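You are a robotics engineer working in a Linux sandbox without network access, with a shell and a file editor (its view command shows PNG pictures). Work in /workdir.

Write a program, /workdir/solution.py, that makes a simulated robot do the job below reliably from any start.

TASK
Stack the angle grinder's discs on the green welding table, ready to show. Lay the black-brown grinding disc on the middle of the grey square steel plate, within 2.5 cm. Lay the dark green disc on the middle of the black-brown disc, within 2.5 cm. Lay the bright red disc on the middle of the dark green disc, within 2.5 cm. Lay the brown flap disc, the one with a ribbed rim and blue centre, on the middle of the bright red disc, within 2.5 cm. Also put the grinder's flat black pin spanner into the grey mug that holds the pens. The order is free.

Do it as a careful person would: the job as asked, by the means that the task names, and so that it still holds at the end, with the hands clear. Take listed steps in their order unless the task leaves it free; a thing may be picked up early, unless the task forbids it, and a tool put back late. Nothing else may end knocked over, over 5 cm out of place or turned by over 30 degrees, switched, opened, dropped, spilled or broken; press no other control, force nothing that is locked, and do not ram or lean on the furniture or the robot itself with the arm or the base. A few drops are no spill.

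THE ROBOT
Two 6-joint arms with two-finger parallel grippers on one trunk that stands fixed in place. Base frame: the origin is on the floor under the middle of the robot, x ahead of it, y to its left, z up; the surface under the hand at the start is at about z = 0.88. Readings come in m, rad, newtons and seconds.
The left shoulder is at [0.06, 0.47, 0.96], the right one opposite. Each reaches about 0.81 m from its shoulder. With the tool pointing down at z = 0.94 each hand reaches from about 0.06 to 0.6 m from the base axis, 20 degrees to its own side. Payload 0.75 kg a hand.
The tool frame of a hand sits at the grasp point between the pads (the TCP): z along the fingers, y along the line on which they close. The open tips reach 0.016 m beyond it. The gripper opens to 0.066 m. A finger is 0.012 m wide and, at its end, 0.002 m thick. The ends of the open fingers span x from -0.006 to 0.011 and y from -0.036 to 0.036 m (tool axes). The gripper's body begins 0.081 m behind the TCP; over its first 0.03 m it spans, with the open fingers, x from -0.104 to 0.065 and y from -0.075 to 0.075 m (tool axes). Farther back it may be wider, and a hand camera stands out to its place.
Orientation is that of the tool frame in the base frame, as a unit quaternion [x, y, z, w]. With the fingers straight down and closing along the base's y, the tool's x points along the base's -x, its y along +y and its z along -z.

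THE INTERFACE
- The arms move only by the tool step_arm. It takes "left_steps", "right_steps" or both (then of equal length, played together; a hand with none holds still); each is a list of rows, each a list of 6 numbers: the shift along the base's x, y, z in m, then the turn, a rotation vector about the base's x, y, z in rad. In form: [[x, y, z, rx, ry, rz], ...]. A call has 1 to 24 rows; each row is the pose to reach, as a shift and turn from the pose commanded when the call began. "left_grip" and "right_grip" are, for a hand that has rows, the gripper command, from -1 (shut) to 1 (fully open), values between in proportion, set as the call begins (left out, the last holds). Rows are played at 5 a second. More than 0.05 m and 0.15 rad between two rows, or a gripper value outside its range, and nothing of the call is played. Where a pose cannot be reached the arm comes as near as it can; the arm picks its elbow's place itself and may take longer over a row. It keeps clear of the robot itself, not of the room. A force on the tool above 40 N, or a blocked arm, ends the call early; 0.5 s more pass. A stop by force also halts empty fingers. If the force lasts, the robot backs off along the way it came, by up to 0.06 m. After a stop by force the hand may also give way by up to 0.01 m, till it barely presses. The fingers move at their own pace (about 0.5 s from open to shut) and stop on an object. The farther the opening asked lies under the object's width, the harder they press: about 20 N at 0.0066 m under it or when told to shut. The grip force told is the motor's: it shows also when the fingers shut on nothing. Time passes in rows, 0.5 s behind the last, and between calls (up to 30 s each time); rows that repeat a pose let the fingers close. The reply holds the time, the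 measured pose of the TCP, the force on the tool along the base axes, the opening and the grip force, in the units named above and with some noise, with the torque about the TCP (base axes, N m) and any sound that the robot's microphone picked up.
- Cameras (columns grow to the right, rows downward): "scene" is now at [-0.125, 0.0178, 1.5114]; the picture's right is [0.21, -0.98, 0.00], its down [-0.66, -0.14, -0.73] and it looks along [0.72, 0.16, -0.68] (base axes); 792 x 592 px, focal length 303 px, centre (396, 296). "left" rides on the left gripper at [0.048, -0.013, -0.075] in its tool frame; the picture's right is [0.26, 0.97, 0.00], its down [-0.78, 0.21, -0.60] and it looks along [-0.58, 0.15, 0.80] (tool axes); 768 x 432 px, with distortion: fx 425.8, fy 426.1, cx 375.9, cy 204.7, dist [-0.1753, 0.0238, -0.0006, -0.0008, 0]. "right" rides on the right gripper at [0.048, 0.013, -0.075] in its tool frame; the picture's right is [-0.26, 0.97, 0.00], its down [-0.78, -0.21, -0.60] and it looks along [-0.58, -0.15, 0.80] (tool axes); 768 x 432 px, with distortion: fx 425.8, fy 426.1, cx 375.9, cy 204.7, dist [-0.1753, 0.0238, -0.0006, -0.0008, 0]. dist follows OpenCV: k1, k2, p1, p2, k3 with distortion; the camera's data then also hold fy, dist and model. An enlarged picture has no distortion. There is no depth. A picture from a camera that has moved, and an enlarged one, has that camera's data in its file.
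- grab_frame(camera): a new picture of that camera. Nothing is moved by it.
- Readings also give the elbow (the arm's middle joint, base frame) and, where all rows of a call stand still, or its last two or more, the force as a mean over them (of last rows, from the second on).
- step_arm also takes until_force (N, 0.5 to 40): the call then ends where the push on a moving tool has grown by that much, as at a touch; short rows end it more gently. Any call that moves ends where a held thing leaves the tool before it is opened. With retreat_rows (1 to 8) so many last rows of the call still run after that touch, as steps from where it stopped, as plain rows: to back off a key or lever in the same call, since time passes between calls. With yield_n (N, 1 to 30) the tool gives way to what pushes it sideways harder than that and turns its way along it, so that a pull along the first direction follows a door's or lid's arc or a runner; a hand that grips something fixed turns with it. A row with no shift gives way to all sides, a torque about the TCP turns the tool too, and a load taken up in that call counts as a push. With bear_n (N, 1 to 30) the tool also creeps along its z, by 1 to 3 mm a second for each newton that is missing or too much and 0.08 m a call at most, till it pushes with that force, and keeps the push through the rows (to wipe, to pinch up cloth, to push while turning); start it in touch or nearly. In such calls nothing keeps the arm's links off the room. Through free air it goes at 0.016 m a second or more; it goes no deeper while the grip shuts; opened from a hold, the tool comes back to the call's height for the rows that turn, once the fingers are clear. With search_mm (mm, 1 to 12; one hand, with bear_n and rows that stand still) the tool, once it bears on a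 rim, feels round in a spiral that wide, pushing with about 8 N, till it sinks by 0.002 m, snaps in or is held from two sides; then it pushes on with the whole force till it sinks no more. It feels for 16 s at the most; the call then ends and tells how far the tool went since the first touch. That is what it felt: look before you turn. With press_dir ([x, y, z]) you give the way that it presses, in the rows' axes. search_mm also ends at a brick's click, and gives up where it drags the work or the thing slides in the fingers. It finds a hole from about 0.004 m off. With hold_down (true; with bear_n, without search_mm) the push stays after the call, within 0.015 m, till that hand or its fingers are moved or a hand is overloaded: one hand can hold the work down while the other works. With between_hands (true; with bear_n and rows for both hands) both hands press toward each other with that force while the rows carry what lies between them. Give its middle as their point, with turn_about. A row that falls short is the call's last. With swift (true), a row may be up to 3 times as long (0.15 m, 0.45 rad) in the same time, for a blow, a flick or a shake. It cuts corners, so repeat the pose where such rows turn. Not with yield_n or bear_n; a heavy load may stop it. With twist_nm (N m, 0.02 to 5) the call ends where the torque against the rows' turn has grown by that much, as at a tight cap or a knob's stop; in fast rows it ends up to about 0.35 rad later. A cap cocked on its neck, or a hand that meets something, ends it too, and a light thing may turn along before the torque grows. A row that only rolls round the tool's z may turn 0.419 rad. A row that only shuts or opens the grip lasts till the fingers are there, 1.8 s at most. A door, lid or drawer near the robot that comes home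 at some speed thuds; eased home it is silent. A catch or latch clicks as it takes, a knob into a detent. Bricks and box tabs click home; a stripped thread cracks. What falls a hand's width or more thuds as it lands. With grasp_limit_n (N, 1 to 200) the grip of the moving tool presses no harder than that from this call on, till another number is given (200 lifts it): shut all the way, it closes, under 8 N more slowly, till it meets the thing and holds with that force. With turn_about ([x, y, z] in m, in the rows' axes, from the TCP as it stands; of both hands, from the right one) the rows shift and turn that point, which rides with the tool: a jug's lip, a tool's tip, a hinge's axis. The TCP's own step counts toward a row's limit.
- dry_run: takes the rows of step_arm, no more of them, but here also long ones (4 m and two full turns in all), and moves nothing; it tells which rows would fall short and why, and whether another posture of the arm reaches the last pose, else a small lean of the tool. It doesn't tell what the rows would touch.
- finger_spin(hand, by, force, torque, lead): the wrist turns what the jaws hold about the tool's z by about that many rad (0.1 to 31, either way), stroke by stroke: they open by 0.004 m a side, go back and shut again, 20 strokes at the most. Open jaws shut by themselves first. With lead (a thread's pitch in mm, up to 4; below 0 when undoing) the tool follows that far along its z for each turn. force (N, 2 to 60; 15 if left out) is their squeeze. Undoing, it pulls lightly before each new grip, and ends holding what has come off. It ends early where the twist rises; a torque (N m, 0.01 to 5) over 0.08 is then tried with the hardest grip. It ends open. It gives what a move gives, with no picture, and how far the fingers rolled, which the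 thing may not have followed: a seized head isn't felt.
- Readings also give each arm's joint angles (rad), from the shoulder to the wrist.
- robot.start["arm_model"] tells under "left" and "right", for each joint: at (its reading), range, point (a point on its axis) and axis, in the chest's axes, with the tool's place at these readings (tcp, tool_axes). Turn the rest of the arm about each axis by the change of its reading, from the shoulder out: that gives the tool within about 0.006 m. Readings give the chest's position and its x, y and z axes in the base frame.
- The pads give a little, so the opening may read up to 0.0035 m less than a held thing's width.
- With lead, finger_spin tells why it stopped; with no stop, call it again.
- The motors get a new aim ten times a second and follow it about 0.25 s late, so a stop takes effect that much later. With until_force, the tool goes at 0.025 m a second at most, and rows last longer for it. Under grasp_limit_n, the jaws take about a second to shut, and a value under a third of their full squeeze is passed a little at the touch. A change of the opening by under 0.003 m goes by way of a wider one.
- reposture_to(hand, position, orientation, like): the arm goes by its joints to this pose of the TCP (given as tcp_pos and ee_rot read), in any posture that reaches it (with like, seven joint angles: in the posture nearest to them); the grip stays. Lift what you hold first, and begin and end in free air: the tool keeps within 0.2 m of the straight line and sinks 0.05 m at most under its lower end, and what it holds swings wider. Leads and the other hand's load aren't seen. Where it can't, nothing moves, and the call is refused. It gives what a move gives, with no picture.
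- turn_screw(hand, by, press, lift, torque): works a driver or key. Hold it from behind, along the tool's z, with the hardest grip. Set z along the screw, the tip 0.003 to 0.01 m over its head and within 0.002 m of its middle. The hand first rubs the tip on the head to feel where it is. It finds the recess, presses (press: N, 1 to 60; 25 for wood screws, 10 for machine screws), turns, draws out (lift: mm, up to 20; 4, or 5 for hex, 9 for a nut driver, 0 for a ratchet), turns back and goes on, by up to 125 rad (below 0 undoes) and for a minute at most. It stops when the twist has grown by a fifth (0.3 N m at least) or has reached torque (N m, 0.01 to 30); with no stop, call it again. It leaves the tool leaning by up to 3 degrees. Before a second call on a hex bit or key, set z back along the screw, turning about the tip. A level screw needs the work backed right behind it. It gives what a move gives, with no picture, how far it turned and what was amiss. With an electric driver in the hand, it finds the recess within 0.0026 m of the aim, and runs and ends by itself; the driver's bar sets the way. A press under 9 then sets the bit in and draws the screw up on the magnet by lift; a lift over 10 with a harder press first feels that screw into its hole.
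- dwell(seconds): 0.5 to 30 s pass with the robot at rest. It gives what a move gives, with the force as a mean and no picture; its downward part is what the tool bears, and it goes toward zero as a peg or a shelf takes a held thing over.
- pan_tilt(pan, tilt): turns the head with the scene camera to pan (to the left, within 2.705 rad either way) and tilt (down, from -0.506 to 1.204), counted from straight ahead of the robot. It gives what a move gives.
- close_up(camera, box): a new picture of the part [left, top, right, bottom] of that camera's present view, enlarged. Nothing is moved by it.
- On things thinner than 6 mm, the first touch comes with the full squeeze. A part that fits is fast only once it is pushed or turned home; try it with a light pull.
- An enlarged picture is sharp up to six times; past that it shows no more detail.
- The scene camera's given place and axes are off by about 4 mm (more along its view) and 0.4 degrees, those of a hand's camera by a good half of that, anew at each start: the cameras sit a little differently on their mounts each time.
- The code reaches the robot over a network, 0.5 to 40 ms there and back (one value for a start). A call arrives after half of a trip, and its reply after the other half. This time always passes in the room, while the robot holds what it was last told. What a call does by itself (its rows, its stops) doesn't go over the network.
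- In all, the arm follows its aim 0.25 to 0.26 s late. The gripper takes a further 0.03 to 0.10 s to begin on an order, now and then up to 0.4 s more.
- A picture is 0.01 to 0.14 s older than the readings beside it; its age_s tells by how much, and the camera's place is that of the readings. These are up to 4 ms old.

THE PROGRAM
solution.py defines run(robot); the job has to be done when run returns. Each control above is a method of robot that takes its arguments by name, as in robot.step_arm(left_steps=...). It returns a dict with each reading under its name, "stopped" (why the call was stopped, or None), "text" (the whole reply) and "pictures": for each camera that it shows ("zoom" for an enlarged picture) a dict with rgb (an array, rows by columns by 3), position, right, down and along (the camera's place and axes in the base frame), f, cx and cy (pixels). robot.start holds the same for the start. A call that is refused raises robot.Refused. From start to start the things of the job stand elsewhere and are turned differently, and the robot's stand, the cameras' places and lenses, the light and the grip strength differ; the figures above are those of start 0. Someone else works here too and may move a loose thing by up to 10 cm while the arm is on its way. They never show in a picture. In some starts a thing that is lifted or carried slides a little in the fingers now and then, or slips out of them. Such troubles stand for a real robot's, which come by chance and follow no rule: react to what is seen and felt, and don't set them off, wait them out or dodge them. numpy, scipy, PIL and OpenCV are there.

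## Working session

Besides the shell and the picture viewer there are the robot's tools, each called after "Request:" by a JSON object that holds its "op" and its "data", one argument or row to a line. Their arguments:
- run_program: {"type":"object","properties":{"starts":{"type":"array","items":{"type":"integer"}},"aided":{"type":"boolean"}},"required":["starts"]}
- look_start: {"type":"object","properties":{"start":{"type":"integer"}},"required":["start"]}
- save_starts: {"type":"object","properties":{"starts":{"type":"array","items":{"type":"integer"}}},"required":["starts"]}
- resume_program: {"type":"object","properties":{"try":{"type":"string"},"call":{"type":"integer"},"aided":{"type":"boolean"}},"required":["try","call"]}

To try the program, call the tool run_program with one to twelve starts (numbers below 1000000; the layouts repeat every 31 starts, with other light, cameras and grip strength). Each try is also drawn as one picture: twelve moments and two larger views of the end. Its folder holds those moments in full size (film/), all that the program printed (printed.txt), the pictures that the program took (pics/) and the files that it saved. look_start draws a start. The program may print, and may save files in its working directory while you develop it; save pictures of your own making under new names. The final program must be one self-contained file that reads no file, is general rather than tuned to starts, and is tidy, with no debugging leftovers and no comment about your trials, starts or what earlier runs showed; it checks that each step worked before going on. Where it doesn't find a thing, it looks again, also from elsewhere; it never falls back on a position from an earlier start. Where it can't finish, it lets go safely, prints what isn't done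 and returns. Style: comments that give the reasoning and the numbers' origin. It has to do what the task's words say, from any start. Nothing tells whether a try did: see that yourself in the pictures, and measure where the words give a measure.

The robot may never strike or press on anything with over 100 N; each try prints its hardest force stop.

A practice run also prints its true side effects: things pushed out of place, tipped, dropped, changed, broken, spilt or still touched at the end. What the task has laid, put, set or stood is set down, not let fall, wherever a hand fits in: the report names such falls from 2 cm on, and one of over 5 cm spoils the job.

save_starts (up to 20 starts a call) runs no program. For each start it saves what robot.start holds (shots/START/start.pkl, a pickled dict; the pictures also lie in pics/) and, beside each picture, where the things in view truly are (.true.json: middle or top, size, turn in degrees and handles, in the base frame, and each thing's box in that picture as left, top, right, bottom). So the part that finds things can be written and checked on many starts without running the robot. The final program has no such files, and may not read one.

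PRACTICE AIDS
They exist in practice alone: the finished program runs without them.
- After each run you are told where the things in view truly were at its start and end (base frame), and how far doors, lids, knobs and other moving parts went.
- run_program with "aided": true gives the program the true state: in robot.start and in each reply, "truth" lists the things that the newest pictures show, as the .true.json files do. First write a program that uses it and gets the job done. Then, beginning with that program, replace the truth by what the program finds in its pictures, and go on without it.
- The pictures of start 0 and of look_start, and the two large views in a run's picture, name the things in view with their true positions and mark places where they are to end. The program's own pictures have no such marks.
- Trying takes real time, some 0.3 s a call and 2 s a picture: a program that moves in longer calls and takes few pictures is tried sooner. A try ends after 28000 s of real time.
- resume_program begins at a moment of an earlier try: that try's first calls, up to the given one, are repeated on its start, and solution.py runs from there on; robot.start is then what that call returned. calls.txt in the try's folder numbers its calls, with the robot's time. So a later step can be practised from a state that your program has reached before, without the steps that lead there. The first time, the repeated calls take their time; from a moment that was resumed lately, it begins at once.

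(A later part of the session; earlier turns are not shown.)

```bash
cd /workdir && cat src/30_arm.py
```

```text
# ---------------------------------------------------------------- the arms

# The hand in the tool frame, as fitted to its outline in the pictures. Finger points are those of
# the +y finger, with y counted from its tip. The outline runs down the front edge, across the tip
# and up the back edge.
TOE = np.array([0.0087, 0.0, 0.016])    # the corner of the tips that is lowest when the hand leans
HEEL = np.array([-0.0016, 0.0, 0.016])  # the other corner, which then points ahead
FINGER_OUTLINE = np.array([[0.0125, 0.015, -0.009], TOE, HEEL, [-0.0161, 0.004, -0.024]])
FINGER_BODY = np.array([TOE, HEEL, [0.017, 0.033, -0.039], [-0.031, 0.008, -0.064], [-0.01, 0.05, -0.07],
                        [0.025, 0.04, -0.06], [0.025, 0.005, -0.04]])
# Balls (x, y, z, radius) round a finger, and round the bracket, camera, rail and wrist.
FINGER_BALLS = np.array([[0.0035, 0.002, 0.011, 0.006], [0.0, 0.007, -0.008, 0.013], [-0.004, 0.016, -0.035, 0.023]])
HAND_BALLS = np.array([[-0.085, 0, -0.09, 0.038], [0.052, 0, -0.085, 0.02], [-0.015, 0.075, -0.1, 0.035],
                       [-0.015, -0.075, -0.1, 0.035], [-0.01, 0, -0.1, 0.04], [0, 0, -0.15, 0.04],
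                       [0, 0, -0.2, 0.045]])
WRIST = np.array([0.0, 0.0, -0.2])
MAX_OPENING = 0.066
# Measured: a moving joint stops FRICTION short of its command (rad); at the shoulder this grows
# with the arm's weight (per N m), and the weight also pulls shoulder and elbow down by SAG.
FRICTION = np.array([0.0025, 0.006, 0.0065, 0.002, 0.004, 0.003])
FRICTION_PER_NM = np.array([0, 0.0013, 0, 0, 0, 0])
SAG_PER_NM = np.array([0, 0.0024, 0.0014, 0, 0, 0])
JOINTS = [0, 1, 3, 4, 5, 6]             # the third of the seven joints told never moves


class Trouble(Exception):
    """A step did not work out; the caller may look again and retry."""


def fingers(points, opening):
    """Points or balls of one finger, for each of the two at this opening."""
    one = np.array(points)
    one[:, 1] += opening / 2
    other = one.copy()
    other[:, 1] *= -1
    return one, other


def clearance(pose, opening, posts, load=()):
    """The least gap between a hand (and the balls round its load) and upright posts."""
    balls = np.vstack([HAND_BALLS, *fingers(FINGER_BALLS, opening), *load])
    offset = pose(balls[:, :3])[:, None] - posts[:, :3]
    beside = np.maximum(np.hypot(offset[..., 0], offset[..., 1]) - posts[:, 3], 0)
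    return np.min(np.hypot(beside, np.maximum(offset[..., 2], 0)) - balls[:, 3:], initial=1.0)


def play(commands, opening=None):
    """Plays equally long lists of commanded poses, one list for each arm that moves."""
    robot = next(iter(commands)).robot
    # A row may be 0.05 m and 0.15 rad long, so longer ones are split.
    legs = {arm: list(zip([arm.command] + poses, poses)) for arm, poses in commands.items()}
    parts = np.max([[max(np.linalg.norm(b.p - a.p) / 0.049, np.linalg.norm(turn_vector(b.R @ a.R.T)) / 0.145)
                     for a, b in pairs] for pairs in legs.values()], axis=0).astype(int) + 1
    commands = {arm: [blend(a, b, (i + 1) / count) for (a, b), count in zip(pairs, parts) for i in range(count)]
                for arm, pairs in legs.items()}
    for first in range(0, max(map(len, commands.values())), 24):
        order = {}
        for arm, poses in commands.items():
            order[arm.side + "_steps"] = [np.r_[c.p - arm.command.p, turn_vector(c.R @ arm.command.R.T)].tolist()
                                          for c in poses[first:first + 24]]
            if opening is not None:
                order[arm.side + "_grip"] = float(np.clip(2 * opening / MAX_OPENING - 1, -1, 1))
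        reply = robot.step_arm(**order)
        for arm, poses in commands.items():
            arm.note(reply)
            arm.command = poses[first:first + 24][-1]
            if reply["stopped"]:    # the robot now takes the measured pose for the commanded one
                arm.command, arm.aim, arm.push = arm.chain(arm.q)[0], arm.q, np.zeros(6)
        if reply["stopped"]:
            raise Trouble("a move was stopped: " + reply["stopped"])


def move_together(goals, rows):
    """Moves several hands in step, on from their last aims, so that a press between them lasts."""
    play({arm: arm.commands(arm.plan(goal, q=arm.aim, rows=rows), arm.aim) for arm, goal in goals.items()})


class Arm:
    def __init__(self, robot, side):
        self.robot, self.side = robot, side
        start = robot.start
        model = start["arm_model"][side]
        chest = Pose(start["chest position"])
        self.zero = np.array(model["at"])[JOINTS]
        self.limits = np.array(model["range"])[JOINTS]
        self.points = chest(np.array(model["point"])[JOINTS])
        self.axes = unit(np.array(model["axis"])[JOINTS])
        self.home = Pose(chest(model["tcp"]), Rotation.from_matrix(np.array(model["tool_axes"]).T).as_matrix())
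        self.shoulder = self.points[1]
        # Here the hand hides none of the table from the scene camera.
        self.parked = Pose([0.28, 0.53 * np.sign(self.shoulder[1]), 1.12], FINGERS_DOWN)
        self.told_mount = self.home.inverse() * View(start["pictures"][side]).pose
        self.mount, self.mount_shifts, self.paints = self.told_mount, [], []
        self.errors = np.zeros(12)      # see true_tool and true_camera
        self.sightings = []
        self.trim = np.zeros(6)         # shift and turn added to commands, learnt from where moves end
        self.push = np.zeros(6)         # the way each joint is being pushed through its friction
        self.command = Pose(self.command_for(self.zero).p, FINGERS_DOWN)
        self.q = self.aim = self.zero
        self.note(start)

    def chain(self, q):
        """The tool's pose at these joint angles, and each joint's axis and a point on it."""
        link, axes, points = Pose(np.zeros(3)), [], []
        for axis, point, angle in zip(self.axes, self.points, q - self.zero):
            axes.append(link.R @ axis)
            points.append(link(point))
            R = cv2.Rodrigues(axis * angle)[0]
            link = link * Pose(point - R @ point, R)
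        return link * self.home, np.array(axes), np.array(points)

    def solve(self, goal, q, damping=1e-3, rounds=15):
        """Joint angles near q for a tool pose, and how far they miss it (m, 1 rad = 0.2 m)."""
        weight = np.array([1, 1, 1, 0.2, 0.2, 0.2])
        for _ in range(rounds):
            tool, axes, points = self.chain(q)
            miss = np.r_[goal.p - tool.p, turn_vector(goal.R @ tool.R.T)] * weight
            if np.linalg.norm(miss) < 2e-5:
                break
            J = np.vstack([np.cross(axes, tool.p - points).T, axes.T]) * weight[:, None]
            step = np.linalg.solve(J.T @ J + damping ** 2 * np.eye(6), J.T @ miss)
            q = q + step * min(1, 0.5 / abs(step).max())
        return q, np.linalg.norm(miss)

    def note(self, reply):
        told = Pose(reply[self.side + "_tcp_pos"], Rotation.from_quat(reply[self.side + "_ee_rot"]).as_matrix())
        self.q = self.solve(told, np.array(reply[self.side + "_joint angles"])[JOINTS], 0.05, 2)[0]
        self.opening = reply[self.side + "_width"]
        self.force = np.array(reply[self.side + "_contact_force"])

    def true_tool(self, q, errors):
        """The readings are off by a fixed angle in each joint and a shift of the whole arm."""
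        return self.chain(q + errors[:6])[0].shifted(errors[6:9])

    def true_camera(self, q, errors):
        return self.true_tool(q, errors) * Pose(self.mount.p, turn(errors[9:]) @ self.mount.R)

    @property
    def tool(self):
        return self.true_tool(self.q, self.errors)

    def calibrate(self, seen, known, turned):
        """Refits the errors to one more thing: as the hand sees it, and where it is."""
        self.sightings.append((self.q, seen, known, turned))
        # The errors' usual sizes, after the robot's description: degrees in the wrist, less elsewhere.
        spread = np.array([0.02, 0.015, 0.02, 0.05, 0.04, 0.05] + [0.008] * 3 + [0.005] * 3)

        def costs(x):
            misses = []
            for q, seen, known, turned in self.sightings:
                pose = self.true_camera(q, x * spread) * seen
                misses += [[turned * turn_vector(pose.R @ known.R.T)[2] / 0.015],
                           (pose.p - known.p) / [0.002, 0.002, 0.001], (pose.R - known.R)[:2, 2] / 0.007]
            m = np.concatenate(misses)
            # Outliers count little, but the last tilt counts in full: the hand is about to act on it.
            return np.r_[np.sign(m) * 2 * np.sqrt(np.log1p(m * m / 4)), misses[-1], x]

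        self.errors = least_squares(costs, self.errors / spread, method="lm", ftol=1e-3).x * spread

    def reach(self, pose):
        return np.linalg.norm(pose(WRIST) - self.shoulder)

    def friction(self, pose):
        """The force on the tool that friction alone shows: measured, 125 N for each metre of reach beyond 0.34."""
        return 125 * (self.reach(pose) - 0.34)

    def strain(self, pose):
        """How awkward a pose is for the arm, stretched or folded; 0 if not at all."""
        reach = self.reach(pose)
        # From a reach of about 0.58 m on, friction can trip the 40 N stop.
        if reach > 0.572 or apart(pose(WRIST), self.shoulder) < 0.1:
            return np.inf
        return max((reach - 0.5) / 0.036, (0.27 - reach) / 0.035, 0) ** 2

    def cost(self, pose, opening, posts):
        """The strain of a pose, with more for a twisted wrist and for gaps under 12 mm to the posts."""
        twist = wrap(bearing(-pose.R[:, 0]) - bearing(pose(WRIST) - self.shoulder))
        strain = self.strain(pose) if abs(twist) < 2.5 else np.inf
        gap = clearance(pose, opening, posts) if strain < np.inf else 0
        return strain + (twist / 1.5) ** 2 + (max(0.012 - gap, 0) / 0.005) ** 2 if gap > -0.003 else np.inf

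    def plan(self, goal, pace=0.03, q=None, rows=None):
        """Joint waypoints of a straight move, from where the arm is or from q; pace is in m a row."""
        first = self.q if q is None else q
        begin = split(self.true_tool(first, self.errors))
        change = split(goal) - begin
        short = wrap(change[3])
        for yaw in (short, short - 2 * np.pi * np.sign(short)):     # the wrist may have to go the long way
            change[3] = yaw
            count = rows or int(max(np.linalg.norm(change[:3]) / pace, np.linalg.norm(change[3:]) / 0.115)) + 1
            path, q = [], first
            for s in np.linspace(begin, begin + change, count + 1)[1:]:
                q, miss = self.solve(Pose(s[:3] - self.errors[6:9], tool_axes(s[3], s[4:])), q + self.errors[:6])
                q = q - self.errors[:6]
                if miss > 0.002 or np.any(q < self.limits[:, 0]) or np.any(q > self.limits[:, 1]):
                    break
                path.append(q)
            else:
                return path
        raise Trouble("the %s hand cannot reach there" % self.side)

    def command_for(self, q):
        """The pose to command so that the soft joints end at q."""
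        tool, axes, points = self.chain(q)
        torque = np.zeros(6)
        for kg, place, n in ((0.8, points[2], 2), (0.55, points[4], 3), (0.9, tool([0, 0, -0.11]), 6)):
            torque[:n] -= 9.81 * kg * np.cross(axes[:n], place - points[:n])[:, 2]
        pose = self.chain(q - SAG_PER_NM * torque + self.push * (FRICTION + FRICTION_PER_NM * abs(torque)))[0]
        return Pose(pose.p + self.trim[:3], turn(self.trim[3:]) @ pose.R)

    def commands(self, path, before):
        """Poses to command along joint waypoints, each joint beyond its aim by its friction."""
        commands = []
        for q in path:
            moving = abs(q - before) > 0.0012
            self.push = np.where(moving, np.sign(q - before), self.push * 0.7)
            before = np.where(moving, q, before)
            commands.append(self.command_for(q))
        self.aim = path[-1]
        return commands + commands[-1:]

    def move(self, *goals, pace=0.03, within=None, opening=None, free=True):
        """Goes through the goals in turn. A free move ends out of touch, so its miss trims the next."""
        for _ in range(3):
            path = [self.q]
            for goal in goals:
                path += self.plan(goal, pace, path[-1])
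            play({self: self.commands(path[1:], self.q)}, opening)
            goals, miss = [goal], np.r_[goal.p - self.tool.p, turn_vector(goal.R @ self.tool.R.T)]
            if free:
                self.trim += 0.6 * np.clip(miss, -0.02, 0.02) * min(1, 0.006 / np.linalg.norm(miss[:3]))
            if within is None or np.linalg.norm(miss[:3]) < within:
                return

    def lower(self, goal, beyond):
        """Sinks to the goal, and up to so far beyond, till it bears; gives its height over the goal then.

        Friction alone shows as up to 9 N, and holds a stretched arm up to 7 mm behind its aim. So the
        hand bears when it is well past these, or has stood still for two steps.
        """
        height, aim, stalls = self.tool.p[2] - goal.p[2], 0.001, 0
        while height > -beyond:
            self.move(goal.shifted(UP * aim), pace=0.004, free=False)
            height, before = self.tool.p[2] - goal.p[2], height
            dbg("   lower", round(aim * 1e3, 1), round(height * 1e3, 1), self.force)  # DEV
            stalls = stalls + 1 if before - height < 0.0005 else 0
            if stalls == 2 or height - aim > 0.01 or self.force[2] > 15:
                break
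            aim -= 0.002
        self.move(goal.shifted(UP * (height - 0.0003)), free=False)     # ease off
        return height

    def grip(self, opening):
        play({self: [self.command] * 3}, opening)

    def withdraw(self, by=0.06):
        """Lifts the fingers out of a bore, then draws them back along their length."""
        raised = self.tool.shifted(UP * 0.014)
        self.move(raised, pace=0.005, free=False)
        self.move(raised.shifted(-by * raised.R[:, 2]), pace=0.02)

    def look(self):
        """The hand camera's view; the fingers hide part of it."""
        view = develop(self.robot.grab_frame(camera=self.side)["pictures"][self.side], self.paints)
        self.q = self.solve(view.pose * self.told_mount.inverse(), self.q, 0.05, 2)[0]
        if len(self.mount_shifts) < 5 and self.opening > 0.064:
            self.find_mount(view)
        view.pose = self.mount
        for corners in fingers(FINGER_BODY, self.opening):
            view.hide(corners)
        view.pose = self.true_camera(self.q, self.errors)
        REC.mark("look", side=self.side, pose=(view.pose.p, view.pose.R), mount=(self.mount.p, self.mount.R), free=np.packbits(view.free > 0.5))  # DEV
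        return view

    def find_mount(self, view):
        """Finds where the camera sits on the hand from the dark outline of the fingers."""
        image = np.log(cv2.GaussianBlur(view.rgb, (0, 0), 1).max(axis=2) + 10)
        points, along = [], []
        for sign, corners in zip((1, -1), fingers(FINGER_OUTLINE, self.opening)):
            for a, b in zip(corners, corners[1:]):
                points.append(np.linspace(a, b, 16)[2:-2])
                along.append(np.tile(unit(b - a) * sign, (12, 1)))
        points, along = np.vstack(points), np.vstack(along)

        def pixels(shift, p=points):
            view.pose = self.told_mount.shifted(shift)
            return view.project(p)

        shift = np.zeros(3)
        outward = unit(pixels(shift, points + 1e-4 * along) - pixels(shift))[:, ::-1] * [-1, 1]
        for reach in (36, 20, 10, 5):
            steps = np.arange(-reach, reach, 0.25)
            lines = pixels(shift)[:, None] + steps[:, None] * outward[:, None]
            values = cv2.remap(image, lines.astype(np.float32), None, cv2.INTER_LINEAR)
            rise = values[:, 8:] - values[:, :-8]
            edge = lines[np.arange(len(lines)), rise.argmax(axis=1) + 4]
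            seen = rise.max(axis=1) > 0.12
            if seen.sum() < 20:
                return
            fit = least_squares(lambda s: np.sum((pixels(s) - edge) * outward, axis=1)[seen], shift,
                                loss="cauchy", f_scale=reach / 8, x_scale=1e-3)
            shift = fit.x
        dbg("   mount", self.side, (shift * 1e3).round(1), np.sum(abs(fit.fun) < 1.5))  # DEV
        if np.sum(abs(fit.fun) < 1.5) > 0.6 * len(points):
            self.mount_shifts.append(shift)
            self.mount = self.told_mount.shifted(np.median(self.mount_shifts, axis=0))
```

```bash
cd /workdir && cat src/10_base.py src/40_table.py
```

```text
from collections import Counter, namedtuple
from dataclasses import dataclass
from itertools import product

import cv2
import numpy as np
from scipy.optimize import least_squares
from scipy.spatial.transform import Rotation

TABLE_Z = 0.88
UP = np.array([0.0, 0.0, 1.0])
FINGERS_DOWN = np.diag([-1.0, 1.0, -1.0])


# ---------------------------------------------------------------- geometry

def unit(v):
    v = np.asarray(v, float)
    return v / np.linalg.norm(v, axis=-1, keepdims=True)


def turn(vector):
    return Rotation.from_rotvec(vector).as_matrix()


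def turn_vector(matrix):
    return Rotation.from_matrix(matrix).as_rotvec()


def swing(a, b):
    """Rotation vector of the shortest turn from direction a to direction b."""
    axis = np.cross(a, b)
    size = np.linalg.norm(axis)
    return axis / max(size, 1e-12) * np.arctan2(size, np.dot(a, b))


def wrap(angle):
    return (angle + np.pi) % (2 * np.pi) - np.pi


def heading(angle):
    """Level unit vector(s) at this angle from the x axis."""
    angle = np.asarray(angle, float)
    return np.stack([np.cos(angle), np.sin(angle), 0 * angle], axis=-1)


def bearing(v):
    return np.arctan2(v[1], v[0])


def apart(a, b):
    """Distance seen from above."""
    return float(np.hypot(a[0] - b[0], a[1] - b[1]))


def cheapest(options):
    """Of tuples that begin with a cost, the one with the least."""
    return min(options, key=lambda option: option[0])


class Pose:
    """A place p and axes R (as columns). Calling it maps points out of its frame."""

    def __init__(self, p, R=None):
        self.p = np.array(p, float)
        self.R = np.eye(3) if R is None else np.array(R, float)

    def __call__(self, points):
        return np.asarray(points, float) @ self.R.T + self.p

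    def __mul__(self, other):
        return Pose(self(other.p), self.R @ other.R)

    def inverse(self):
        return Pose(-self.p @ self.R, self.R.T)

    def shifted(self, by):
        return Pose(self.p + by, self.R)


def tilt_of(pose):
    """The rotation vector by which a pose is off level."""
    return swing(UP, pose.R[:, 2])


def level(pose):
    return Pose(pose.p, turn(-tilt_of(pose)) @ pose.R)


def is_level(pose):
    return np.linalg.norm(tilt_of(pose)) < 0.05     # the cameras find flat things up to 0.03 rad off


def tool_axes(yaw, lean=(0, 0, 0)):
    """Fingers down, turned by yaw about the vertical, then leaned by a rotation vector."""
    return turn(lean) @ turn(UP * yaw) @ FINGERS_DOWN


def split(pose):
    """A tool pose as place, yaw and lean."""
    lean = swing(-UP, pose.R[:, 2])
    return np.r_[pose.p, bearing(-(turn(-lean) @ pose.R)[:, 0]), lean]


def blend(a, b, share):
    """The tool pose part of the way from a to b."""
    return Pose(a.p + share * (b.p - a.p), turn(share * turn_vector(b.R @ a.R.T)) @ a.R)


def leaning(point, place, yaw, lean):
    """The tool pose that has one of its points at a place, the fingers leaning toward yaw."""
    R = tool_axes(yaw, heading(yaw - np.pi / 2) * lean)
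    return Pose(place - R @ point, R)


class View:
    """A picture with its camera."""

    def __init__(self, picture):
        self.rgb = np.asarray(picture["rgb"], np.float32)
        axes = np.column_stack([picture["right"], picture["down"], picture["along"]])
        self.pose = Pose(picture["position"], Rotation.from_matrix(axes).as_matrix())
        self.focal = np.array([picture["f"], picture.get("fy", picture["f"])], float)
        self.centre = np.array([picture["cx"], picture["cy"]], float)
        self.dist = np.array(picture.get("dist", np.zeros(5)), float)
        self.free = np.ones(self.rgb.shape[:2], np.float32)  # 0 where the robot hides the room

    def project(self, points):
        c = self.pose.inverse()(points)
        depth = np.maximum(c[..., 2], 1e-3)
        x, y = c[..., 0] / depth, c[..., 1] / depth
        k1, k2, p1, p2, k3 = self.dist
        r2 = x * x + y * y
        gain = 1 + r2 * (k1 + r2 * (k2 + r2 * k3))
        bent = np.stack([x * gain + 2 * p1 * x * y + p2 * (r2 + 2 * x * x),
                         y * gain + 2 * p2 * x * y + p1 * (r2 + 2 * y * y)], axis=-1)
        return np.clip(bent * self.focal + self.centre, -1e4, 1e4)

    def sample(self, image, points):
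        """An image's values at a two-dimensional array of points in space; 0 outside it."""
        return cv2.remap(image, self.project(points).astype(np.float32), None, cv2.INTER_LINEAR)

    def shows(self, points):
        return self.sample(self.free, points) > 0.99

    def hide(self, corners):
        """Marks the part of the picture behind a convex body as not showing the room."""
        outline = np.vstack([np.linspace(a, b, 12) for a in corners for b in corners])
        hull = cv2.convexHull(self.project(outline).astype(np.int32))
        cv2.fillConvexPoly(self.free, hull, 0)
        cv2.polylines(self.free, [hull], True, 0, 7)

    def at_height(self, pose, z):
        """A pose slid along the line of sight to a height."""
        ray = pose.p - self.pose.p
        return pose.shifted(ray * (z - pose.p[2]) / ray[2])


# ---------------------------------------------------------------- what lies where

THINGS = STACK + [SPANNER, MUG]
# The part of the table that the hands reach: its middle, and half its depth and width.
WORK_MIDDLE, WORK_HALF = np.array([0.43, 0.0, TABLE_Z]), np.array([0.27, 0.62])


def top_of(pile):
    return TABLE_Z + sum(thing.height for thing in pile)


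def on_table(thing, place):
    return place[2] < top_of([thing]) + 0.004


class Table:
    """The things' places, kept up with the scene camera."""

    def __init__(self, robot):
        self.robot = robot
        self.places = {}        # of all things, as last seen
        self.seen = set()       # those that the last survey showed
        self.covered = set()    # those that lie under the next one of the stack
        self.handled = []       # those moved so far; of two that overlap, the later lies on top
        self.marks = Counter()  # the best mark that each thing has had
        self.front = None       # x of the table's front edge
        self.bare = None        # the cells of the work area that show bare table
        self.paints = []
        self.face(0.0, 0.85)

    def face(self, pan, tilt):
        self.robot.pan_tilt(pan=pan, tilt=tilt)
        self.scene = View(self.robot.grab_frame(camera="scene")["pictures"]["scene"])

    def close_up(self, middle, half, height):
        """An enlarged scene picture of a box that stands on a level rectangle."""
        pixels = self.scene.project(middle + np.array([[*(half * c), z] for c in CORNERS for z in (0, height)]))
        box = np.clip(np.r_[pixels.min(axis=0), pixels.max(axis=0)], 0, np.tile(self.scene.rgb.shape[1::-1], 2))
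        reply = self.robot.close_up(camera="scene", box=box.astype(int).tolist())
        return develop(reply["pictures"]["zoom"], self.paints)

    def zoom_on(self, thing, place, tilt):
        """A thing's pose from a close-up of the place where it should be, or None."""
        view = self.close_up(place.p - UP * thing.height, np.array([0.1, 0.1]), thing.height + 0.03)
        return locate(view, thing, place, tilt=tilt, least=0.2)[0]

    def plausible(self, thing, pose, mark):
        """Tells a thing from what looks like it, which matters most once the thing itself is hidden."""
        # Dark cables get marks of up to 0.3 as the spanner, and the shadow under the table's edge more.
        if mark < (0.45 if thing is SPANNER else 0.12) or pose.p[0] < self.front + 0.005:
            return False
        # Far from where it was, a thing has to look as much like itself as before.
        return (mark > 0.7 * self.marks[thing] or [thing] == self.handled[-1:]
                or apart(pose.p, self.places[thing].p) < 0.13)

    def survey(self, things):
        """Looks for these things in each half of the work area."""
        half = WORK_HALF * [1, 0.55]
        cells = grid(*WORK_HALF) + WORK_MIDDLE
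        middles = [WORK_MIDDLE + [0, side * (WORK_HALF - half)[1], 0] for side in (-1, 1)]
        views = [self.close_up(middle + [0.02, 0, 0], half, 0.02) for middle in middles]
        self.bare = np.any([likeness(view.sample(view.colour, cells), "table") > 0.3 for view in views], axis=0)
        self.front = cells[np.argmax(self.bare.mean(axis=1) > 0.3), 0, 0]
        found, marks = {}, Counter()
        for (middle, view), thing in product(zip(middles, views), things):
            pose, mark = locate(view, thing, Pose(middle + UP * thing.height), half, 0.01, 0.01)
            if mark > marks[thing] and self.plausible(thing, pose, mark):
                found[thing], marks[thing] = level(pose), mark
        dbg("survey", round(self.front, 3), {t.name[:5]: round(m, 2) for t, m in marks.items()})  # DEV
        self.marks |= marks
        self.update(found)

    def update(self, found):
        """Takes in what was found, and works out where the things are that the stack hides."""
        known = dict(self.places)
        self.seen, covered = set(found), set()
        for thing, pose in found.items():
            # One camera tells a thing's direction far better than its distance, so it is put at
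            # the height of the table, or of the pile that it hides.
            pile = []
            for under in STACK[:STACK.index(thing)][::-1] if thing in STACK else []:
                if under in found or under not in known:
                    break
                pile.append(under)
            pose = self.scene.at_height(pose, top_of([thing] + pile))
            off = apart(pose.p, known[pile[0]].p) if pile else np.inf
            if pile and pile[0] not in self.covered and off > 0.09:
                pose, pile = self.scene.at_height(pose, top_of([thing])), []
            if thing in self.handled and thing in STACK and off > 0.04:
                pose = self.resting(thing, pose)
            self.places[thing] = pose
            if pile:
                self.look_under(thing, pile)
                covered.update(pile)
        self.covered = covered
        dbg_places(self)  # DEV

    def resting(self, disc, place):
        """The pose of a disc that may have come to lean on something, with its lower edge on the table."""
        pose = self.zoom_on(disc, place, 0.14)
        dbg("   resting", disc.name, pose and (pose.p, np.degrees(tilt_of(pose))))  # DEV
        if pose is None or is_level(pose):
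            return place
        return self.scene.at_height(pose, top_of([disc]) + disc.radius * np.hypot(*pose.R[:2, 2]))

    def look_under(self, top, pile):
        """Finds each layer by what sticks out. If nothing does, it can't be far from the layer on it."""
        covers = [(top, self.places[top])]
        view = self.close_up(np.r_[self.places[top].p[:2], TABLE_Z], np.array([0.15, 0.15]), 0.02)
        for i, thing in enumerate(pile):
            beneath = np.r_[covers[-1][1].p[:2], top_of(pile[i:])]
            pose = locate_under(view, thing, beneath[2], covers)
            dbg("   under", thing.name, view.q, pose and pose.p)  # DEV
            if pose is None:
                pose = self.places[thing]
                pose = pose if apart(pose.p, beneath) < 0.02 else Pose(beneath, pose.R)
            self.places[thing] = pose
            covers.append((thing, pose))

    def posts(self, things=THINGS, without=()):
        """Upright cylinders round the things: x, y, z of the top and radius, one a row."""
        return np.reshape([[*self.places[thing](post[:3]), post[3]] for thing in things
                           if thing in self.places and thing not in without for post in thing.posts], (-1, 4))

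    def beside(self, thing, place):
        """The posts that stand in the way of fingers at a thing's underside, leaving out what it lies on."""
        posts = self.posts(without=[thing])
        gaps = np.linalg.norm(posts[:, :2] - place[:2], axis=1) - posts[:, 3] - thing.posts[0][3]
        return posts[(posts[:, 2] > place[2] - thing.height + 0.002) & ((gaps > -0.01) | (posts[:, 2] > top_of(STACK)))]

    def highest(self, thing, way):
        """The top of the highest flat thing that this one passes over along these points."""
        posts = self.posts(without=(thing, MUG))
        gaps = np.linalg.norm(np.array(way)[:, None, :2] - posts[:, :2], axis=-1).min(axis=0) - posts[:, 3]
        return posts[gaps < thing.radius + 0.03, 2].max(initial=TABLE_Z)

    def room(self, thing):
        """A function that tells how far bare table extends round points, were this thing taken away."""
        cells = grid(*WORK_HALF) + WORK_MIDDLE
        bare = self.bare.copy()
        for *centre, radius in self.posts([thing]):
            behind = self.scene.at_height(Pose(centre), TABLE_Z).p
            for middle in (centre, behind):
                bare |= np.linalg.norm((cells - middle)[..., :2], axis=-1) < radius + 0.01
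        bare = cv2.morphologyEx(bare.astype(np.uint8), cv2.MORPH_CLOSE, np.ones((7, 7)))    # rust spots
        bare |= np.roll(bare, -12, axis=0) & (cells[..., 0] < self.front + 0.01)    # a disc may jut out by 2 cm
        for *centre, radius in self.posts(without=[thing]):
            bare[np.linalg.norm((cells - centre)[..., :2], axis=-1) < radius] = 0
        room = CELL * cv2.distanceTransform(np.pad(bare, 1), cv2.DIST_L2, 5)

        def at(points):
            index = np.clip(np.round((points - cells[0, 0])[..., :2] / CELL) + 1, 0, np.array(room.shape) - 1)
            return room[tuple(np.moveaxis(index.astype(int), -1, 0))]

        return at

    def free_spots(self, thing, near):
        """Places where a thing could lie clear of all else, the nearest first."""
        spots = grid(*WORK_HALF)[::10, ::10].reshape(-1, 3) + WORK_MIDDLE + UP * thing.height
        spots = spots[self.room(thing)(spots) > thing.radius + 0.006]
        return sorted(spots, key=lambda spot: apart(spot, near))
```

```bash
cd /workdir && cat src/20_vision.py; cat dev/log.py dev/resume.py; cat tools/plan.py tools/ed.py
```

```text
# ---------------------------------------------------------------- seeing

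TABLE_COLOUR = np.array([0.845, 1.0, 0.82], np.float32)   # the paint, with its green set to 1
PALE, TABLE, LIGHT, BLUE, BROWN, GREY = range(6)


def develop(picture, paints):
    """A view with exposure and colour cast taken out by the table's paint, and its edge features.

    Sheen tints the paint in some views, so the cast is the median over the camera's list of paints.
    """
    view = View(picture)
    rgb = cv2.GaussianBlur(view.rgb, (0, 0), 0.8)
    few = rgb[::4, ::4].reshape(-1, 3)
    r, g, b = few.T
    paint = few[(2 * g > 1.1 * (r + b + 8)) & (abs(r - b) < 0.14 * g)]
    if len(paint) > 100:
        paints.append(np.median(paint, axis=0))
    known = np.array(paints or [110 * TABLE_COLOUR])
    view.colour = rgb * TABLE_COLOUR / (np.median(known / known[:, 1:2], axis=0) * known[-1, 1])
    r, g, b = np.moveaxis(view.colour, -1, 0)
    view.features = [view.colour.min(axis=-1), 5 * np.maximum(g - np.maximum(r, b), 0), g.copy(),
                     np.maximum(b - r, 0), 2 * np.maximum(r - g, -0.2),
                     np.clip(3 * np.log((2 * b + 0.1) / (r + g + 0.1)), -0.5, 0.25)]
    return view


def circle(radius, z, feature, rise, count, depth=0.0):
    """Edge points, one a row: place, outward direction, feature, its sign outward, depth of the side."""
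    out = heading(np.linspace(0, 2 * np.pi, count, endpoint=False))
    return np.c_[out * radius + UP * z, out, np.tile([feature, rise, depth], (count, 1))]


def polygon(corners, z, feature, rise, depth):
    """Edge points every 3 mm round anticlockwise corners."""
    corners = np.c_[corners, np.full(len(corners), z)]
    rows = []
    for a, b in zip(corners, np.roll(corners, -1, axis=0)):
        for p in np.linspace(a, b, int(np.linalg.norm(b - a) / 0.003 + 1.5))[1:-1]:
            rows.append(np.r_[p, np.cross(unit(b - a), UP), feature, rise, depth])
    return np.array(rows)


def fit_edges(view, edges, guess, slack, reaches):
    """Moves a thing's pose until its edges lie on those in the picture."""
    slack = np.asarray(slack, float)
    x = np.zeros(6)

    def pose_at(x):
        return Pose(guess.p + x[:3] * slack[:3], turn(x[3:] * slack[3:]) @ guess.R)

    for reach in reaches:
        pose = pose_at(x)
        local, out = edges[:, :3].copy(), edges[:, 3:6]
        # Where a side faces the camera, the outline is that side's lower edge.
        local[:, 2] -= edges[:, 8] * (np.sum((pose.inverse()(view.pose.p) - local) * out, axis=1) > 0)
        at = view.project(pose(local))
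        tangent = unit(view.project(pose(local + 1e-4 * np.cross(UP, out))) - at + 1e-12)
        normal = tangent[:, ::-1] * [1, -1]
        normal *= np.sign(np.sum((view.project(pose(local + 1e-4 * out)) - at) * normal, axis=1))[:, None]
        span = max(reach * view.focal[0] / np.linalg.norm(pose.p - view.pose.p), 2.5)
        steps = np.arange(-span - 1.5, span + 1.6, 0.25)
        lines = (at[:, None] + steps[:, None] * normal[:, None]).astype(np.float32)
        values = np.zeros(lines.shape[:2])
        for feature in set(edges[:, 6]):
            own = edges[:, 6] == feature
            values[own] = cv2.remap(view.features[int(feature)], lines[own], None, cv2.INTER_CUBIC)
        rise = (values[:, 12:] - values[:, :-12]) * edges[:, 7:8]
        best = rise.argmax(axis=1)
        shown = cv2.remap(view.free, lines, None, cv2.INTER_NEAREST).min(axis=1) > 0
        found = shown & (rise.max(axis=1) > 0.08) & (best > 0) & (best < rise.shape[1] - 1)
        if found.sum() < 12:
            return guess, 0.0
        target = lines[np.arange(len(lines)), best + 6][found]
        soft = max(span / 6, 0.7)

        def misses(x):
            return np.sum((view.project(pose_at(x)(local[found])) - target) * normal[found], axis=1)

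        def costs(x):
            m = misses(x)
            return np.r_[np.sign(m) * np.sqrt(np.log1p((m / soft) ** 2)), x]

        x = least_squares(costs, x, method="lm", xtol=1e-4, ftol=1e-4).x
    fitting = np.sum(abs(misses(x)) < 1.5)
    view.dbg = (at, target, misses(x), edges[found])  # DEV
    return pose_at(x), fitting / max(shown.sum(), 0.4 * len(edges))


# Colours as ranges of log(red / green), log(blue / green) and brightness (the table's is 1).
COLOURS = {
    "table": ((-0.24, -0.09), (-0.30, -0.11), (0.5, 1.6)),
    "steel": ((-0.10, 0.15), (-0.10, 0.15), (1.05, 9.0)),
    "black-brown": ((-0.02, 0.14), (-0.05, 0.06), (0.45, 0.95)),
    "dark green": ((-0.90, -0.20), (-0.09, 0.08), (0.40, 1.2)),
    "red": ((0.55, 2.00), (-0.70, 0.00), (0.40, 1.6)),
    "brown": ((0.20, 0.55), (-0.15, 0.02), (0.35, 1.4)),
    "pale blue": ((-1.50, -0.03), (0.06, 0.80), (0.85, 9.0)),
    "plate": ((-0.22, 0.00), (0.05, 0.28), (0.60, 2.2)),
    "black": ((-0.10, 0.12), (-0.10, 0.16), (0.05, 0.56)),
    "grey": ((-0.10, 0.05), (-0.03, 0.13), (0.20, 3.0)),
    "yellow cap": ((-0.10, 0.35), (-4.00, -0.55), (0.50, 9.0)),
    "blue cap": ((-3.00, -0.35), (0.25, 1.50), (0.30, 9.0)),
    "green cap": ((-3.00, -0.45), (-1.00, -0.15), (0.30, 9.0)),
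}
PEN_CAPS = ("yellow cap", "blue cap", "green cap")


def likeness(colour, name):
    """From 0 to 1 for each pixel: how well it lies within the ranges of a colour, or of one of several."""
    if isinstance(name, tuple):
        return np.max([likeness(colour, each) for each in name], axis=0)
    r, g, b = np.moveaxis(colour + 0.03, -1, 0)
    like = 1.0
    for value, (low, high), blur in zip((np.log(r / g), np.log(b / g), g - 0.03), COLOURS[name], (0.05, 0.05, 0.1)):
        like = like * np.clip(np.minimum(value - low, high - value) / blur + 0.5, 0, 1)
    return like.astype(np.float32)


def annulus(inner, outer):
    return lambda x, y: (np.hypot(x, y) >= inner) & (np.hypot(x, y) <= outer)


def square(half):
    return lambda x, y: np.maximum(abs(x), abs(y)) <= half


def tee(grown):
    return lambda x, y: (((abs(x) <= 0.059 + grown) & (abs(y) <= 0.011 + grown))
                         | ((abs(x + 0.051) <= 0.008 + grown) & (abs(y) <= 0.02 + grown)))


def between(inner, outer):
    return lambda x, y: outer(x, y) & ~inner(x, y)


# A region of a thing, so far under its top, of which this share has a colour (negative: lacks it).
Patch = namedtuple("Patch", "region colour share depth", defaults=(1.0, 0.0))


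@dataclass(eq=False)
class Thing:
    """What a thing looks like. Its frame sits in the middle of its top."""
    name: str
    radius: float
    height: float       # of its top over the table
    patches: list       # the first one has the main colour
    core: list          # edges that can be told from afar, fitted first
    edges: list         # further edges
    posts: list         # upright cylinders round it: x, y, z of the top, radius
    period: float = 0   # the turn after which it looks the same; 0 for a round thing


def grinding_disc(colour, radius, height):
    return Thing(colour + " disc", radius, height,
                 [Patch(annulus(0.021, 0.9 * radius), colour), Patch(annulus(0.0125, 0.0172), "steel")],
                 [circle(BORE, 0, PALE, 1, 40), circle(0.0187, 0, PALE, -1, 60)],
                 [circle(radius, 0, TABLE, 1, 100, height)], [[0, 0, 0, radius]])


# Sizes as measured on the things. Grinding discs have a 22 mm bore in a 37 mm steel ring.
BORE = 0.011
BLACK = grinding_disc("black-brown", 0.0575, 0.005)
GREEN = grinding_disc("dark green", 0.055, 0.005)
RED = grinding_disc("red", 0.0575, 0.006)
# The flap disc's label looks white in a bright picture. It lies in a well, so on the near side the
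# flaps make its outline.
FLAP = Thing("flap disc", 0.0575, 0.011,
             [Patch(annulus(0.035, 0.054), "brown"), Patch(annulus(0.014, 0.027), ("pale blue", "steel"), 1, 0.005)],
             [circle(0.0312, -0.0078, PALE, -1, 80, -0.0056), circle(0.0571, -0.001, BROWN, -1, 120, 0.0017)],
             [circle(0.016, -0.0037, BLUE, -1, 50, 0.001)], [[0, 0, 0, 0.0575]])
# The plate is 100 mm square; its blue-grey face ends at a pale bevel.
CORNERS = np.array([[1, 1], [-1, 1], [-1, -1], [1, -1]])
PLATE = Thing("steel plate", 0.071, 0.006,
              [Patch(square(0.047), "plate"), Patch(between(square(0.055), square(0.063)), "plate", -1)],
              [polygon(0.0492 * CORNERS, 0, BLUE, -1, 0)], [],
              [[0, 0, 0, 0.05]] + [[x, y, 0, 0.022] for x, y in 0.032 * CORNERS], np.pi / 2)
# The spanner's x runs from its head (16 by 40 mm) along its shaft (102 by 22 mm) to its foot.
# Its edges are rounded, so its outline lies 0.3 mm inside these sizes.
HALF_TEE = np.array([[0.0587, 0.0107], [-0.0433, 0.0107], [-0.0433, 0.0197], [-0.0587, 0.0197]])
SPANNER = Thing("pin spanner", 0.062, 0.003,
                [Patch(tee(-0.002), "black"), Patch(between(tee(0.004), tee(0.011)), "black", -1)],
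                [polygon(np.vstack([HALF_TEE, HALF_TEE[::-1] * [1, -1]]), -0.0005, LIGHT, 1, 0.0023)], [],
                [[x, 0, 0, 0.013] for x in np.linspace(-0.03, 0.048, 6)]
                + [[-0.05, y, 0, 0.011] for y in (-0.011, 0.011)], 2 * np.pi)
FOOT = np.array([0.059, 0.0, -0.0015])
# The mug is 92 mm tall, stands on a 5 mm sheet and is grey for its upper 57 mm. Its posts
# take in the pens and, on whichever side it is, the handle.
MUG_INSIDE, MUG_DEPTH, PENS_ABOVE = 0.0365, 0.087, 0.043
MUG = Thing("pen mug", 0.04, 0.097,
            [Patch(annulus(0.028, 0.039), "grey"), Patch(annulus(0.028, 0.039), "grey", 1, 0.045),
             Patch(annulus(0.043, 0.05), "grey", -0.8), Patch(annulus(0, 0.034), PEN_CAPS, 0.08, -0.015)],
            [circle(0.04, 0, GREY, -1, 80, 0.057)], [circle(MUG_INSIDE, 0, LIGHT, 1, 80)],
            [[0, 0, PENS_ABOVE + 0.01, 0.05], [0, 0, -0.01, 0.078]])
STACK = [PLATE, BLACK, GREEN, RED, FLAP]
CELL = 0.002


def grid(half_x, half_y):
    x, y = (np.arange(-round(h / CELL), round(h / CELL) + 1) * CELL for h in (half_x, half_y))
    return np.stack(np.meshgrid(x, y, [0.0], indexing="ij"), axis=-1)[:, :, 0]


def sums(image, region, thing, yaw):
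    """For each cell, the sum of an image over a region laid there at this yaw; and its count of cells."""
    local = grid(thing.radius + 0.02, thing.radius + 0.02) @ turn(UP * yaw)
    kernel = region(local[..., 0], local[..., 1]).astype(np.float32)
    return cv2.filter2D(image, -1, kernel, borderType=cv2.BORDER_CONSTANT), kernel.sum()


def best_pose(thing, points, scores_at):
    """The highest score over a grid of places and a thing's yaws, and the pose that has it."""
    best = (0.0, None)
    for yaw in np.arange(0, max(thing.period, 0.01), np.radians(6)):
        scores = scores_at(yaw)
        if scores.max() > best[0]:
            best = (scores.max(), Pose(points[np.unravel_index(scores.argmax(), scores.shape)], turn(UP * yaw)))
    return best


def match_colours(view, thing, middle, half):
    """A score up to 1 for a thing's colour patches within a level rectangle, and the best pose."""
    points = grid(half[0] + thing.radius, half[1] + thing.radius) + middle
    images = []
    for patch in thing.patches:
        shown = view.shows(points - UP * patch.depth).astype(np.float32)
        like = likeness(view.sample(view.colour, points - UP * patch.depth), patch.colour)
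        images.append(np.dstack([shown * (like if patch.share > 0 else 1 - like), shown]))

    def scores_at(yaw):
        scores = 1.0
        for patch, image in zip(thing.patches, images):
            total, cells = sums(image, patch.region, thing, yaw)
            like, shown = np.moveaxis(total / cells, -1, 0)
            # What the picture does not show counts a little less than half.
            scores = scores * np.minimum(like / abs(patch.share) + 0.4 * (1 - shown), 1) * (shown > 0.3)
        return scores

    return best_pose(thing, points, scores_at)


def locate(view, thing, expected, half=(0.04, 0.04), rise=0.01, tilt=0.05, least=0.3):
    """A thing's pose near the expected one (None if it is not there) and a mark up to 1 for how well it fits.

    Its height and tilt may be off by about rise and tilt; its colours must score least or more.
    """
    score, pose = match_colours(view, thing, expected.p, half)
    view.q = (round(score, 2),)  # DEV
    if score < least:
        return None, 0.0
    slack = [0.02, 0.02, rise, tilt, tilt, 0.2 if thing.period else 1e-3]

    def refine(guess):
        guess = fit_edges(view, np.vstack(thing.core), guess, slack[:3] + [1e-3, 1e-3, slack[5]], [0.007, 0.004])[0]
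        return fit_edges(view, np.vstack(thing.core + thing.edges), guess, slack, [0.004, 0.002, 0.001])

    guesses = [Pose(pose.p, turn(tilt_of(expected)) @ pose.R)] + [expected] * (apart(pose.p, expected.p) < 0.04)
    if thing is SPANNER:    # sheen greys parts of it, which shifts the colours' match along its shaft
        guesses += [pose.shifted(by * pose.R[:, 0]) for by in (-0.012, 0.012, -0.024, 0.024)]
    elif tilt > 0.1:        # the fit only finds a tilt from about 0.1 rad off
        guesses += [Pose(pose.p, turn(size * axis)) for size in (tilt, 2 * tilt) for axis in heading(np.arange(7) * 0.9)]
    pose, share = max(map(refine, guesses), key=lambda fit: fit[1])
    view.q = (round(score, 2), round(share, 2))  # DEV
    return (pose, score * share) if share > 0.35 else (None, 0.0)


def locate_under(view, thing, z, covers):
    """Where a covered thing lies, by what sticks out from under the discs on it; None if little does."""
    points = grid(0.14, 0.14) + np.r_[covers[0][1].p[:2], z]
    votes = (likeness(view.sample(view.colour, points), thing.patches[0].colour) - 0.5) * view.shows(points)
    rays = points - view.pose.p
    for cover, place in covers:
        for level in (place.p[2], place.p[2] - cover.height):
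            crossing = points + rays * (level - z) / rays[..., 2:]
            votes *= np.linalg.norm((crossing - place.p)[..., :2], axis=-1) > cover.radius + 0.002
    region = square(0.049) if thing is PLATE else thing.patches[0].region
    score, pose = best_pose(thing, points, lambda yaw: sums(votes, region, thing, yaw)[0])
    view.q = (round(score, 1),)  # DEV
    return pose if 2 * score * CELL ** 2 > 6e-4 else None       # 6 square centimetres


def pen_caps(view, mug):
    """The points that the pens' caps take up over a mug seen from above."""
    points = grid(0.044, 0.044) + mug.p + UP * PENS_ABOVE / 2
    caps = (likeness(view.sample(view.colour, points), PEN_CAPS) > 0.5).astype(np.uint8)
    caps = caps & (cv2.blur(caps * 9, (3, 3)) > 4)
    return (points[caps > 0] - mug.p) * [1, 1, 0]


def rim_hidden(view, mug):
    """What length of a mug's bright rim is hidden by something black, seen from above."""
    points = mug(0.038 * heading(np.radians([np.arange(360)])))
    light = view.sample(view.colour, points).max(axis=-1)[view.shows(points)]
    # In shade the rim has over half of its usual brightness, the spanner under a third.
    return np.radians(np.sum(light < 0.43 * np.median(light))) * 0.038

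# ---- dev only
import pickle, traceback, time, glob, os
np.set_printoptions(suppress=True, precision=4, linewidth=170, legacy='1.25')
class Rec:
    def __init__(s, robot):
        s._r=robot; s.start=robot.start; s.Refused=robot.Refused; s.old={}
        if globals().get('REPLAY'):
            d='/workdir/runs/'+REPLAY[0]; L=pickle.load(open(d+'/log.pkl','rb')); s.start=L[0][2]
            for p in s.start['pictures'].values(): p['rgb']=np.zeros((4,4,3))
            fs=[f for f in sorted(glob.glob(d+'/pics/*.png'),key=lambda f:int(os.path.basename(f).split('_')[0])) if not os.path.basename(f).startswith('000')]
            for name,k,r in L[1:]:
                if name.startswith('mark') or k['n']>REPLAY[1]: continue
                if name in('grab_frame','close_up'): list(r['pictures'].values())[0]['rgb']=cv2.imread(fs.pop(0))[...,::-1]
                s.old[k['n']]=(name,k,r)
        s.log=[('start',{},s.strip(s.start))]; s.truth={}; s.upd(s.start); s.n=0; s.last=s.start
    def strip(s,r):
        r=dict(r); r['pictures']={c:{k:v for k,v in p.items() if k!='rgb'} for c,p in r.get('pictures',{}).items()}; return r
    def upd(s,r):
        for t in r.get('truth') or []: s.truth[t['name']]=t
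    def mark(s,tag,**k): s.log.append(('mark:'+tag,dict(k,n=s.n),{}))
    def __getattr__(s,name):
        f=getattr(s._r,name)
        def g(**k):
            if s.n+1 in s.old:
                nm,k0,r=s.old[s.n+1]; assert nm==name,(s.n+1,nm,name)
                for key in k:
                    if key.endswith('steps') and abs(np.array(k[key][-1])-k0[key][-1]).max()>2e-4: dbg('REPLAY differs',np.array(k[key][-1])-k0[key][-1])
            else: r=f(**k)
            s.n+=1; s.log.append((name,dict(k,n=s.n),s.strip(r))); s.upd(r)
            if 'time_s' in r: s.last=r
            return r
        return g
_run=run
def run(robot):
    global REC
    REC=Rec(robot)
    try: _run(REC)
    except Exception: print('CRASH', traceback.format_exc())
    finally: pickle.dump(REC.log,open('log.pkl','wb'))
def resumed(run,call,setup):
    _init=Job.__init__
    def init(self,robot):
        L=pickle.load(open(f'/workdir/runs/{run}/log.pkl','rb')); robot.start=L[0][2]
        for p in robot.start['pictures'].values(): p['rgb']=np.zeros((4,4,3))
        robot.log[0]=('start',{},robot.strip(robot.start))
        _init(self,robot)
        for a in self.arms:
            for name,k,r in L[1:]:
                if name=='step_arm' and a.side+'_steps' in k and k['n']<=call:
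                    s=np.array(k[a.side+'_steps'][-1]); a.command=Pose(a.command.p+s[:3],turn(s[3:])@a.command.R); a.note(r); a.aim=a.q
                    if r['stopped']: a.command=a.chain(a.q)[0]
        setup(self)
    Job.__init__=init
exec(open('/workdir/tools/lib.py').read())
import time
def dbg(*a): pass
TN={PLATE:'square steel plate',BLACK:'worn grinding disc',GREEN:'green grinding disc',RED:'red grinding disc',FLAP:'flap disc',SPANNER:'pin spanner',MUG:'pen mug'}
def mkjob(s):
    st=pickle.load(open(f'/workdir/shots/{s}/start.pkl','rb')); tr={}
    for f in glob.glob(f'/workdir/shots/{s}/pics/*.true.json'):
        for t in json.load(open(f))['things']: tr[t['name']]=t
    Table.face=lambda self,*a: setattr(self,'scene',View(st['pictures']['scene']))
    j=Job(Fake(st)); T=j.table
    for t,n in TN.items():
        if n not in tr: print(s,'no',n); continue
        T.places[t]=Pose(np.r_[tr[n]['centre'][:2],TABLE_Z+t.height]+[0,.018*(t is MUG),0],turn(UP*np.radians(tr[n]['yaw']+90)))
    T.seen=set(T.places)
    c=grid(*WORK_HALF)+WORK_MIDDLE; dx=T.places[SPANNER].p[0]-.381 if SPANNER in T.places else 0
    T.front=.226+dx; T.bare=(c[...,0]>.226+dx)&(c[...,0]<.495+dx)
    return j
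if __name__=='__main__':
  for s in (list(map(int,sys.argv[1:])) or range(20)):
    j=mkjob(s); T=j.table; out=[]
    if len(T.places)<7 and set(STACK)-set(T.places): continue
    def carry(thing,goal,plan):
        ln=lambda p:np.linalg.norm(split(p)[4:])
        out.append('%s%s %.1f %.2f/%.2f %d/%d'%(thing.name[0],plan.arm.side[0].upper(),plan.cost,ln(plan.pick),ln(plan.lay),1e3*plan.arm.reach(T.places[thing]*plan.pick),1e3*plan.arm.reach(goal*plan.lay))); T.places[thing]=goal
    j.carry=carry; t0=time.time()
    for u,d in zip(STACK,STACK[1:4]):
        g=Pose(T.places[u].p+UP*d.height)
        while T.places[d] is not g: j.move_disc(d,g)
    a,b=j.plan_stance(T.places[FLAP].p),j.plan_stance(g.p+UP*.011)
    print(s,g.p[:2],' | '.join(out),'| flap',T.places[FLAP].p[:2],'%.1f %.1f'%(a[0],b[0]),'%.0fs'%(time.time()-t0))
def sub(p,old,new):
    s=open(p).read(); assert s.count(old)==1,(p,old,s.count(old)); open(p,'w').write(s.replace(old,new))
def cut(p,a,b,new):
    s=open(p).read(); i=s.index(a); j=s.index(b,i); open(p,'w').write(s[:i]+new+s[j:])
B,V,A,T,J=['/workdir/src/'+f for f in('10_base.py','20_vision.py','30_arm.py','40_table.py','50_job.py')]
```

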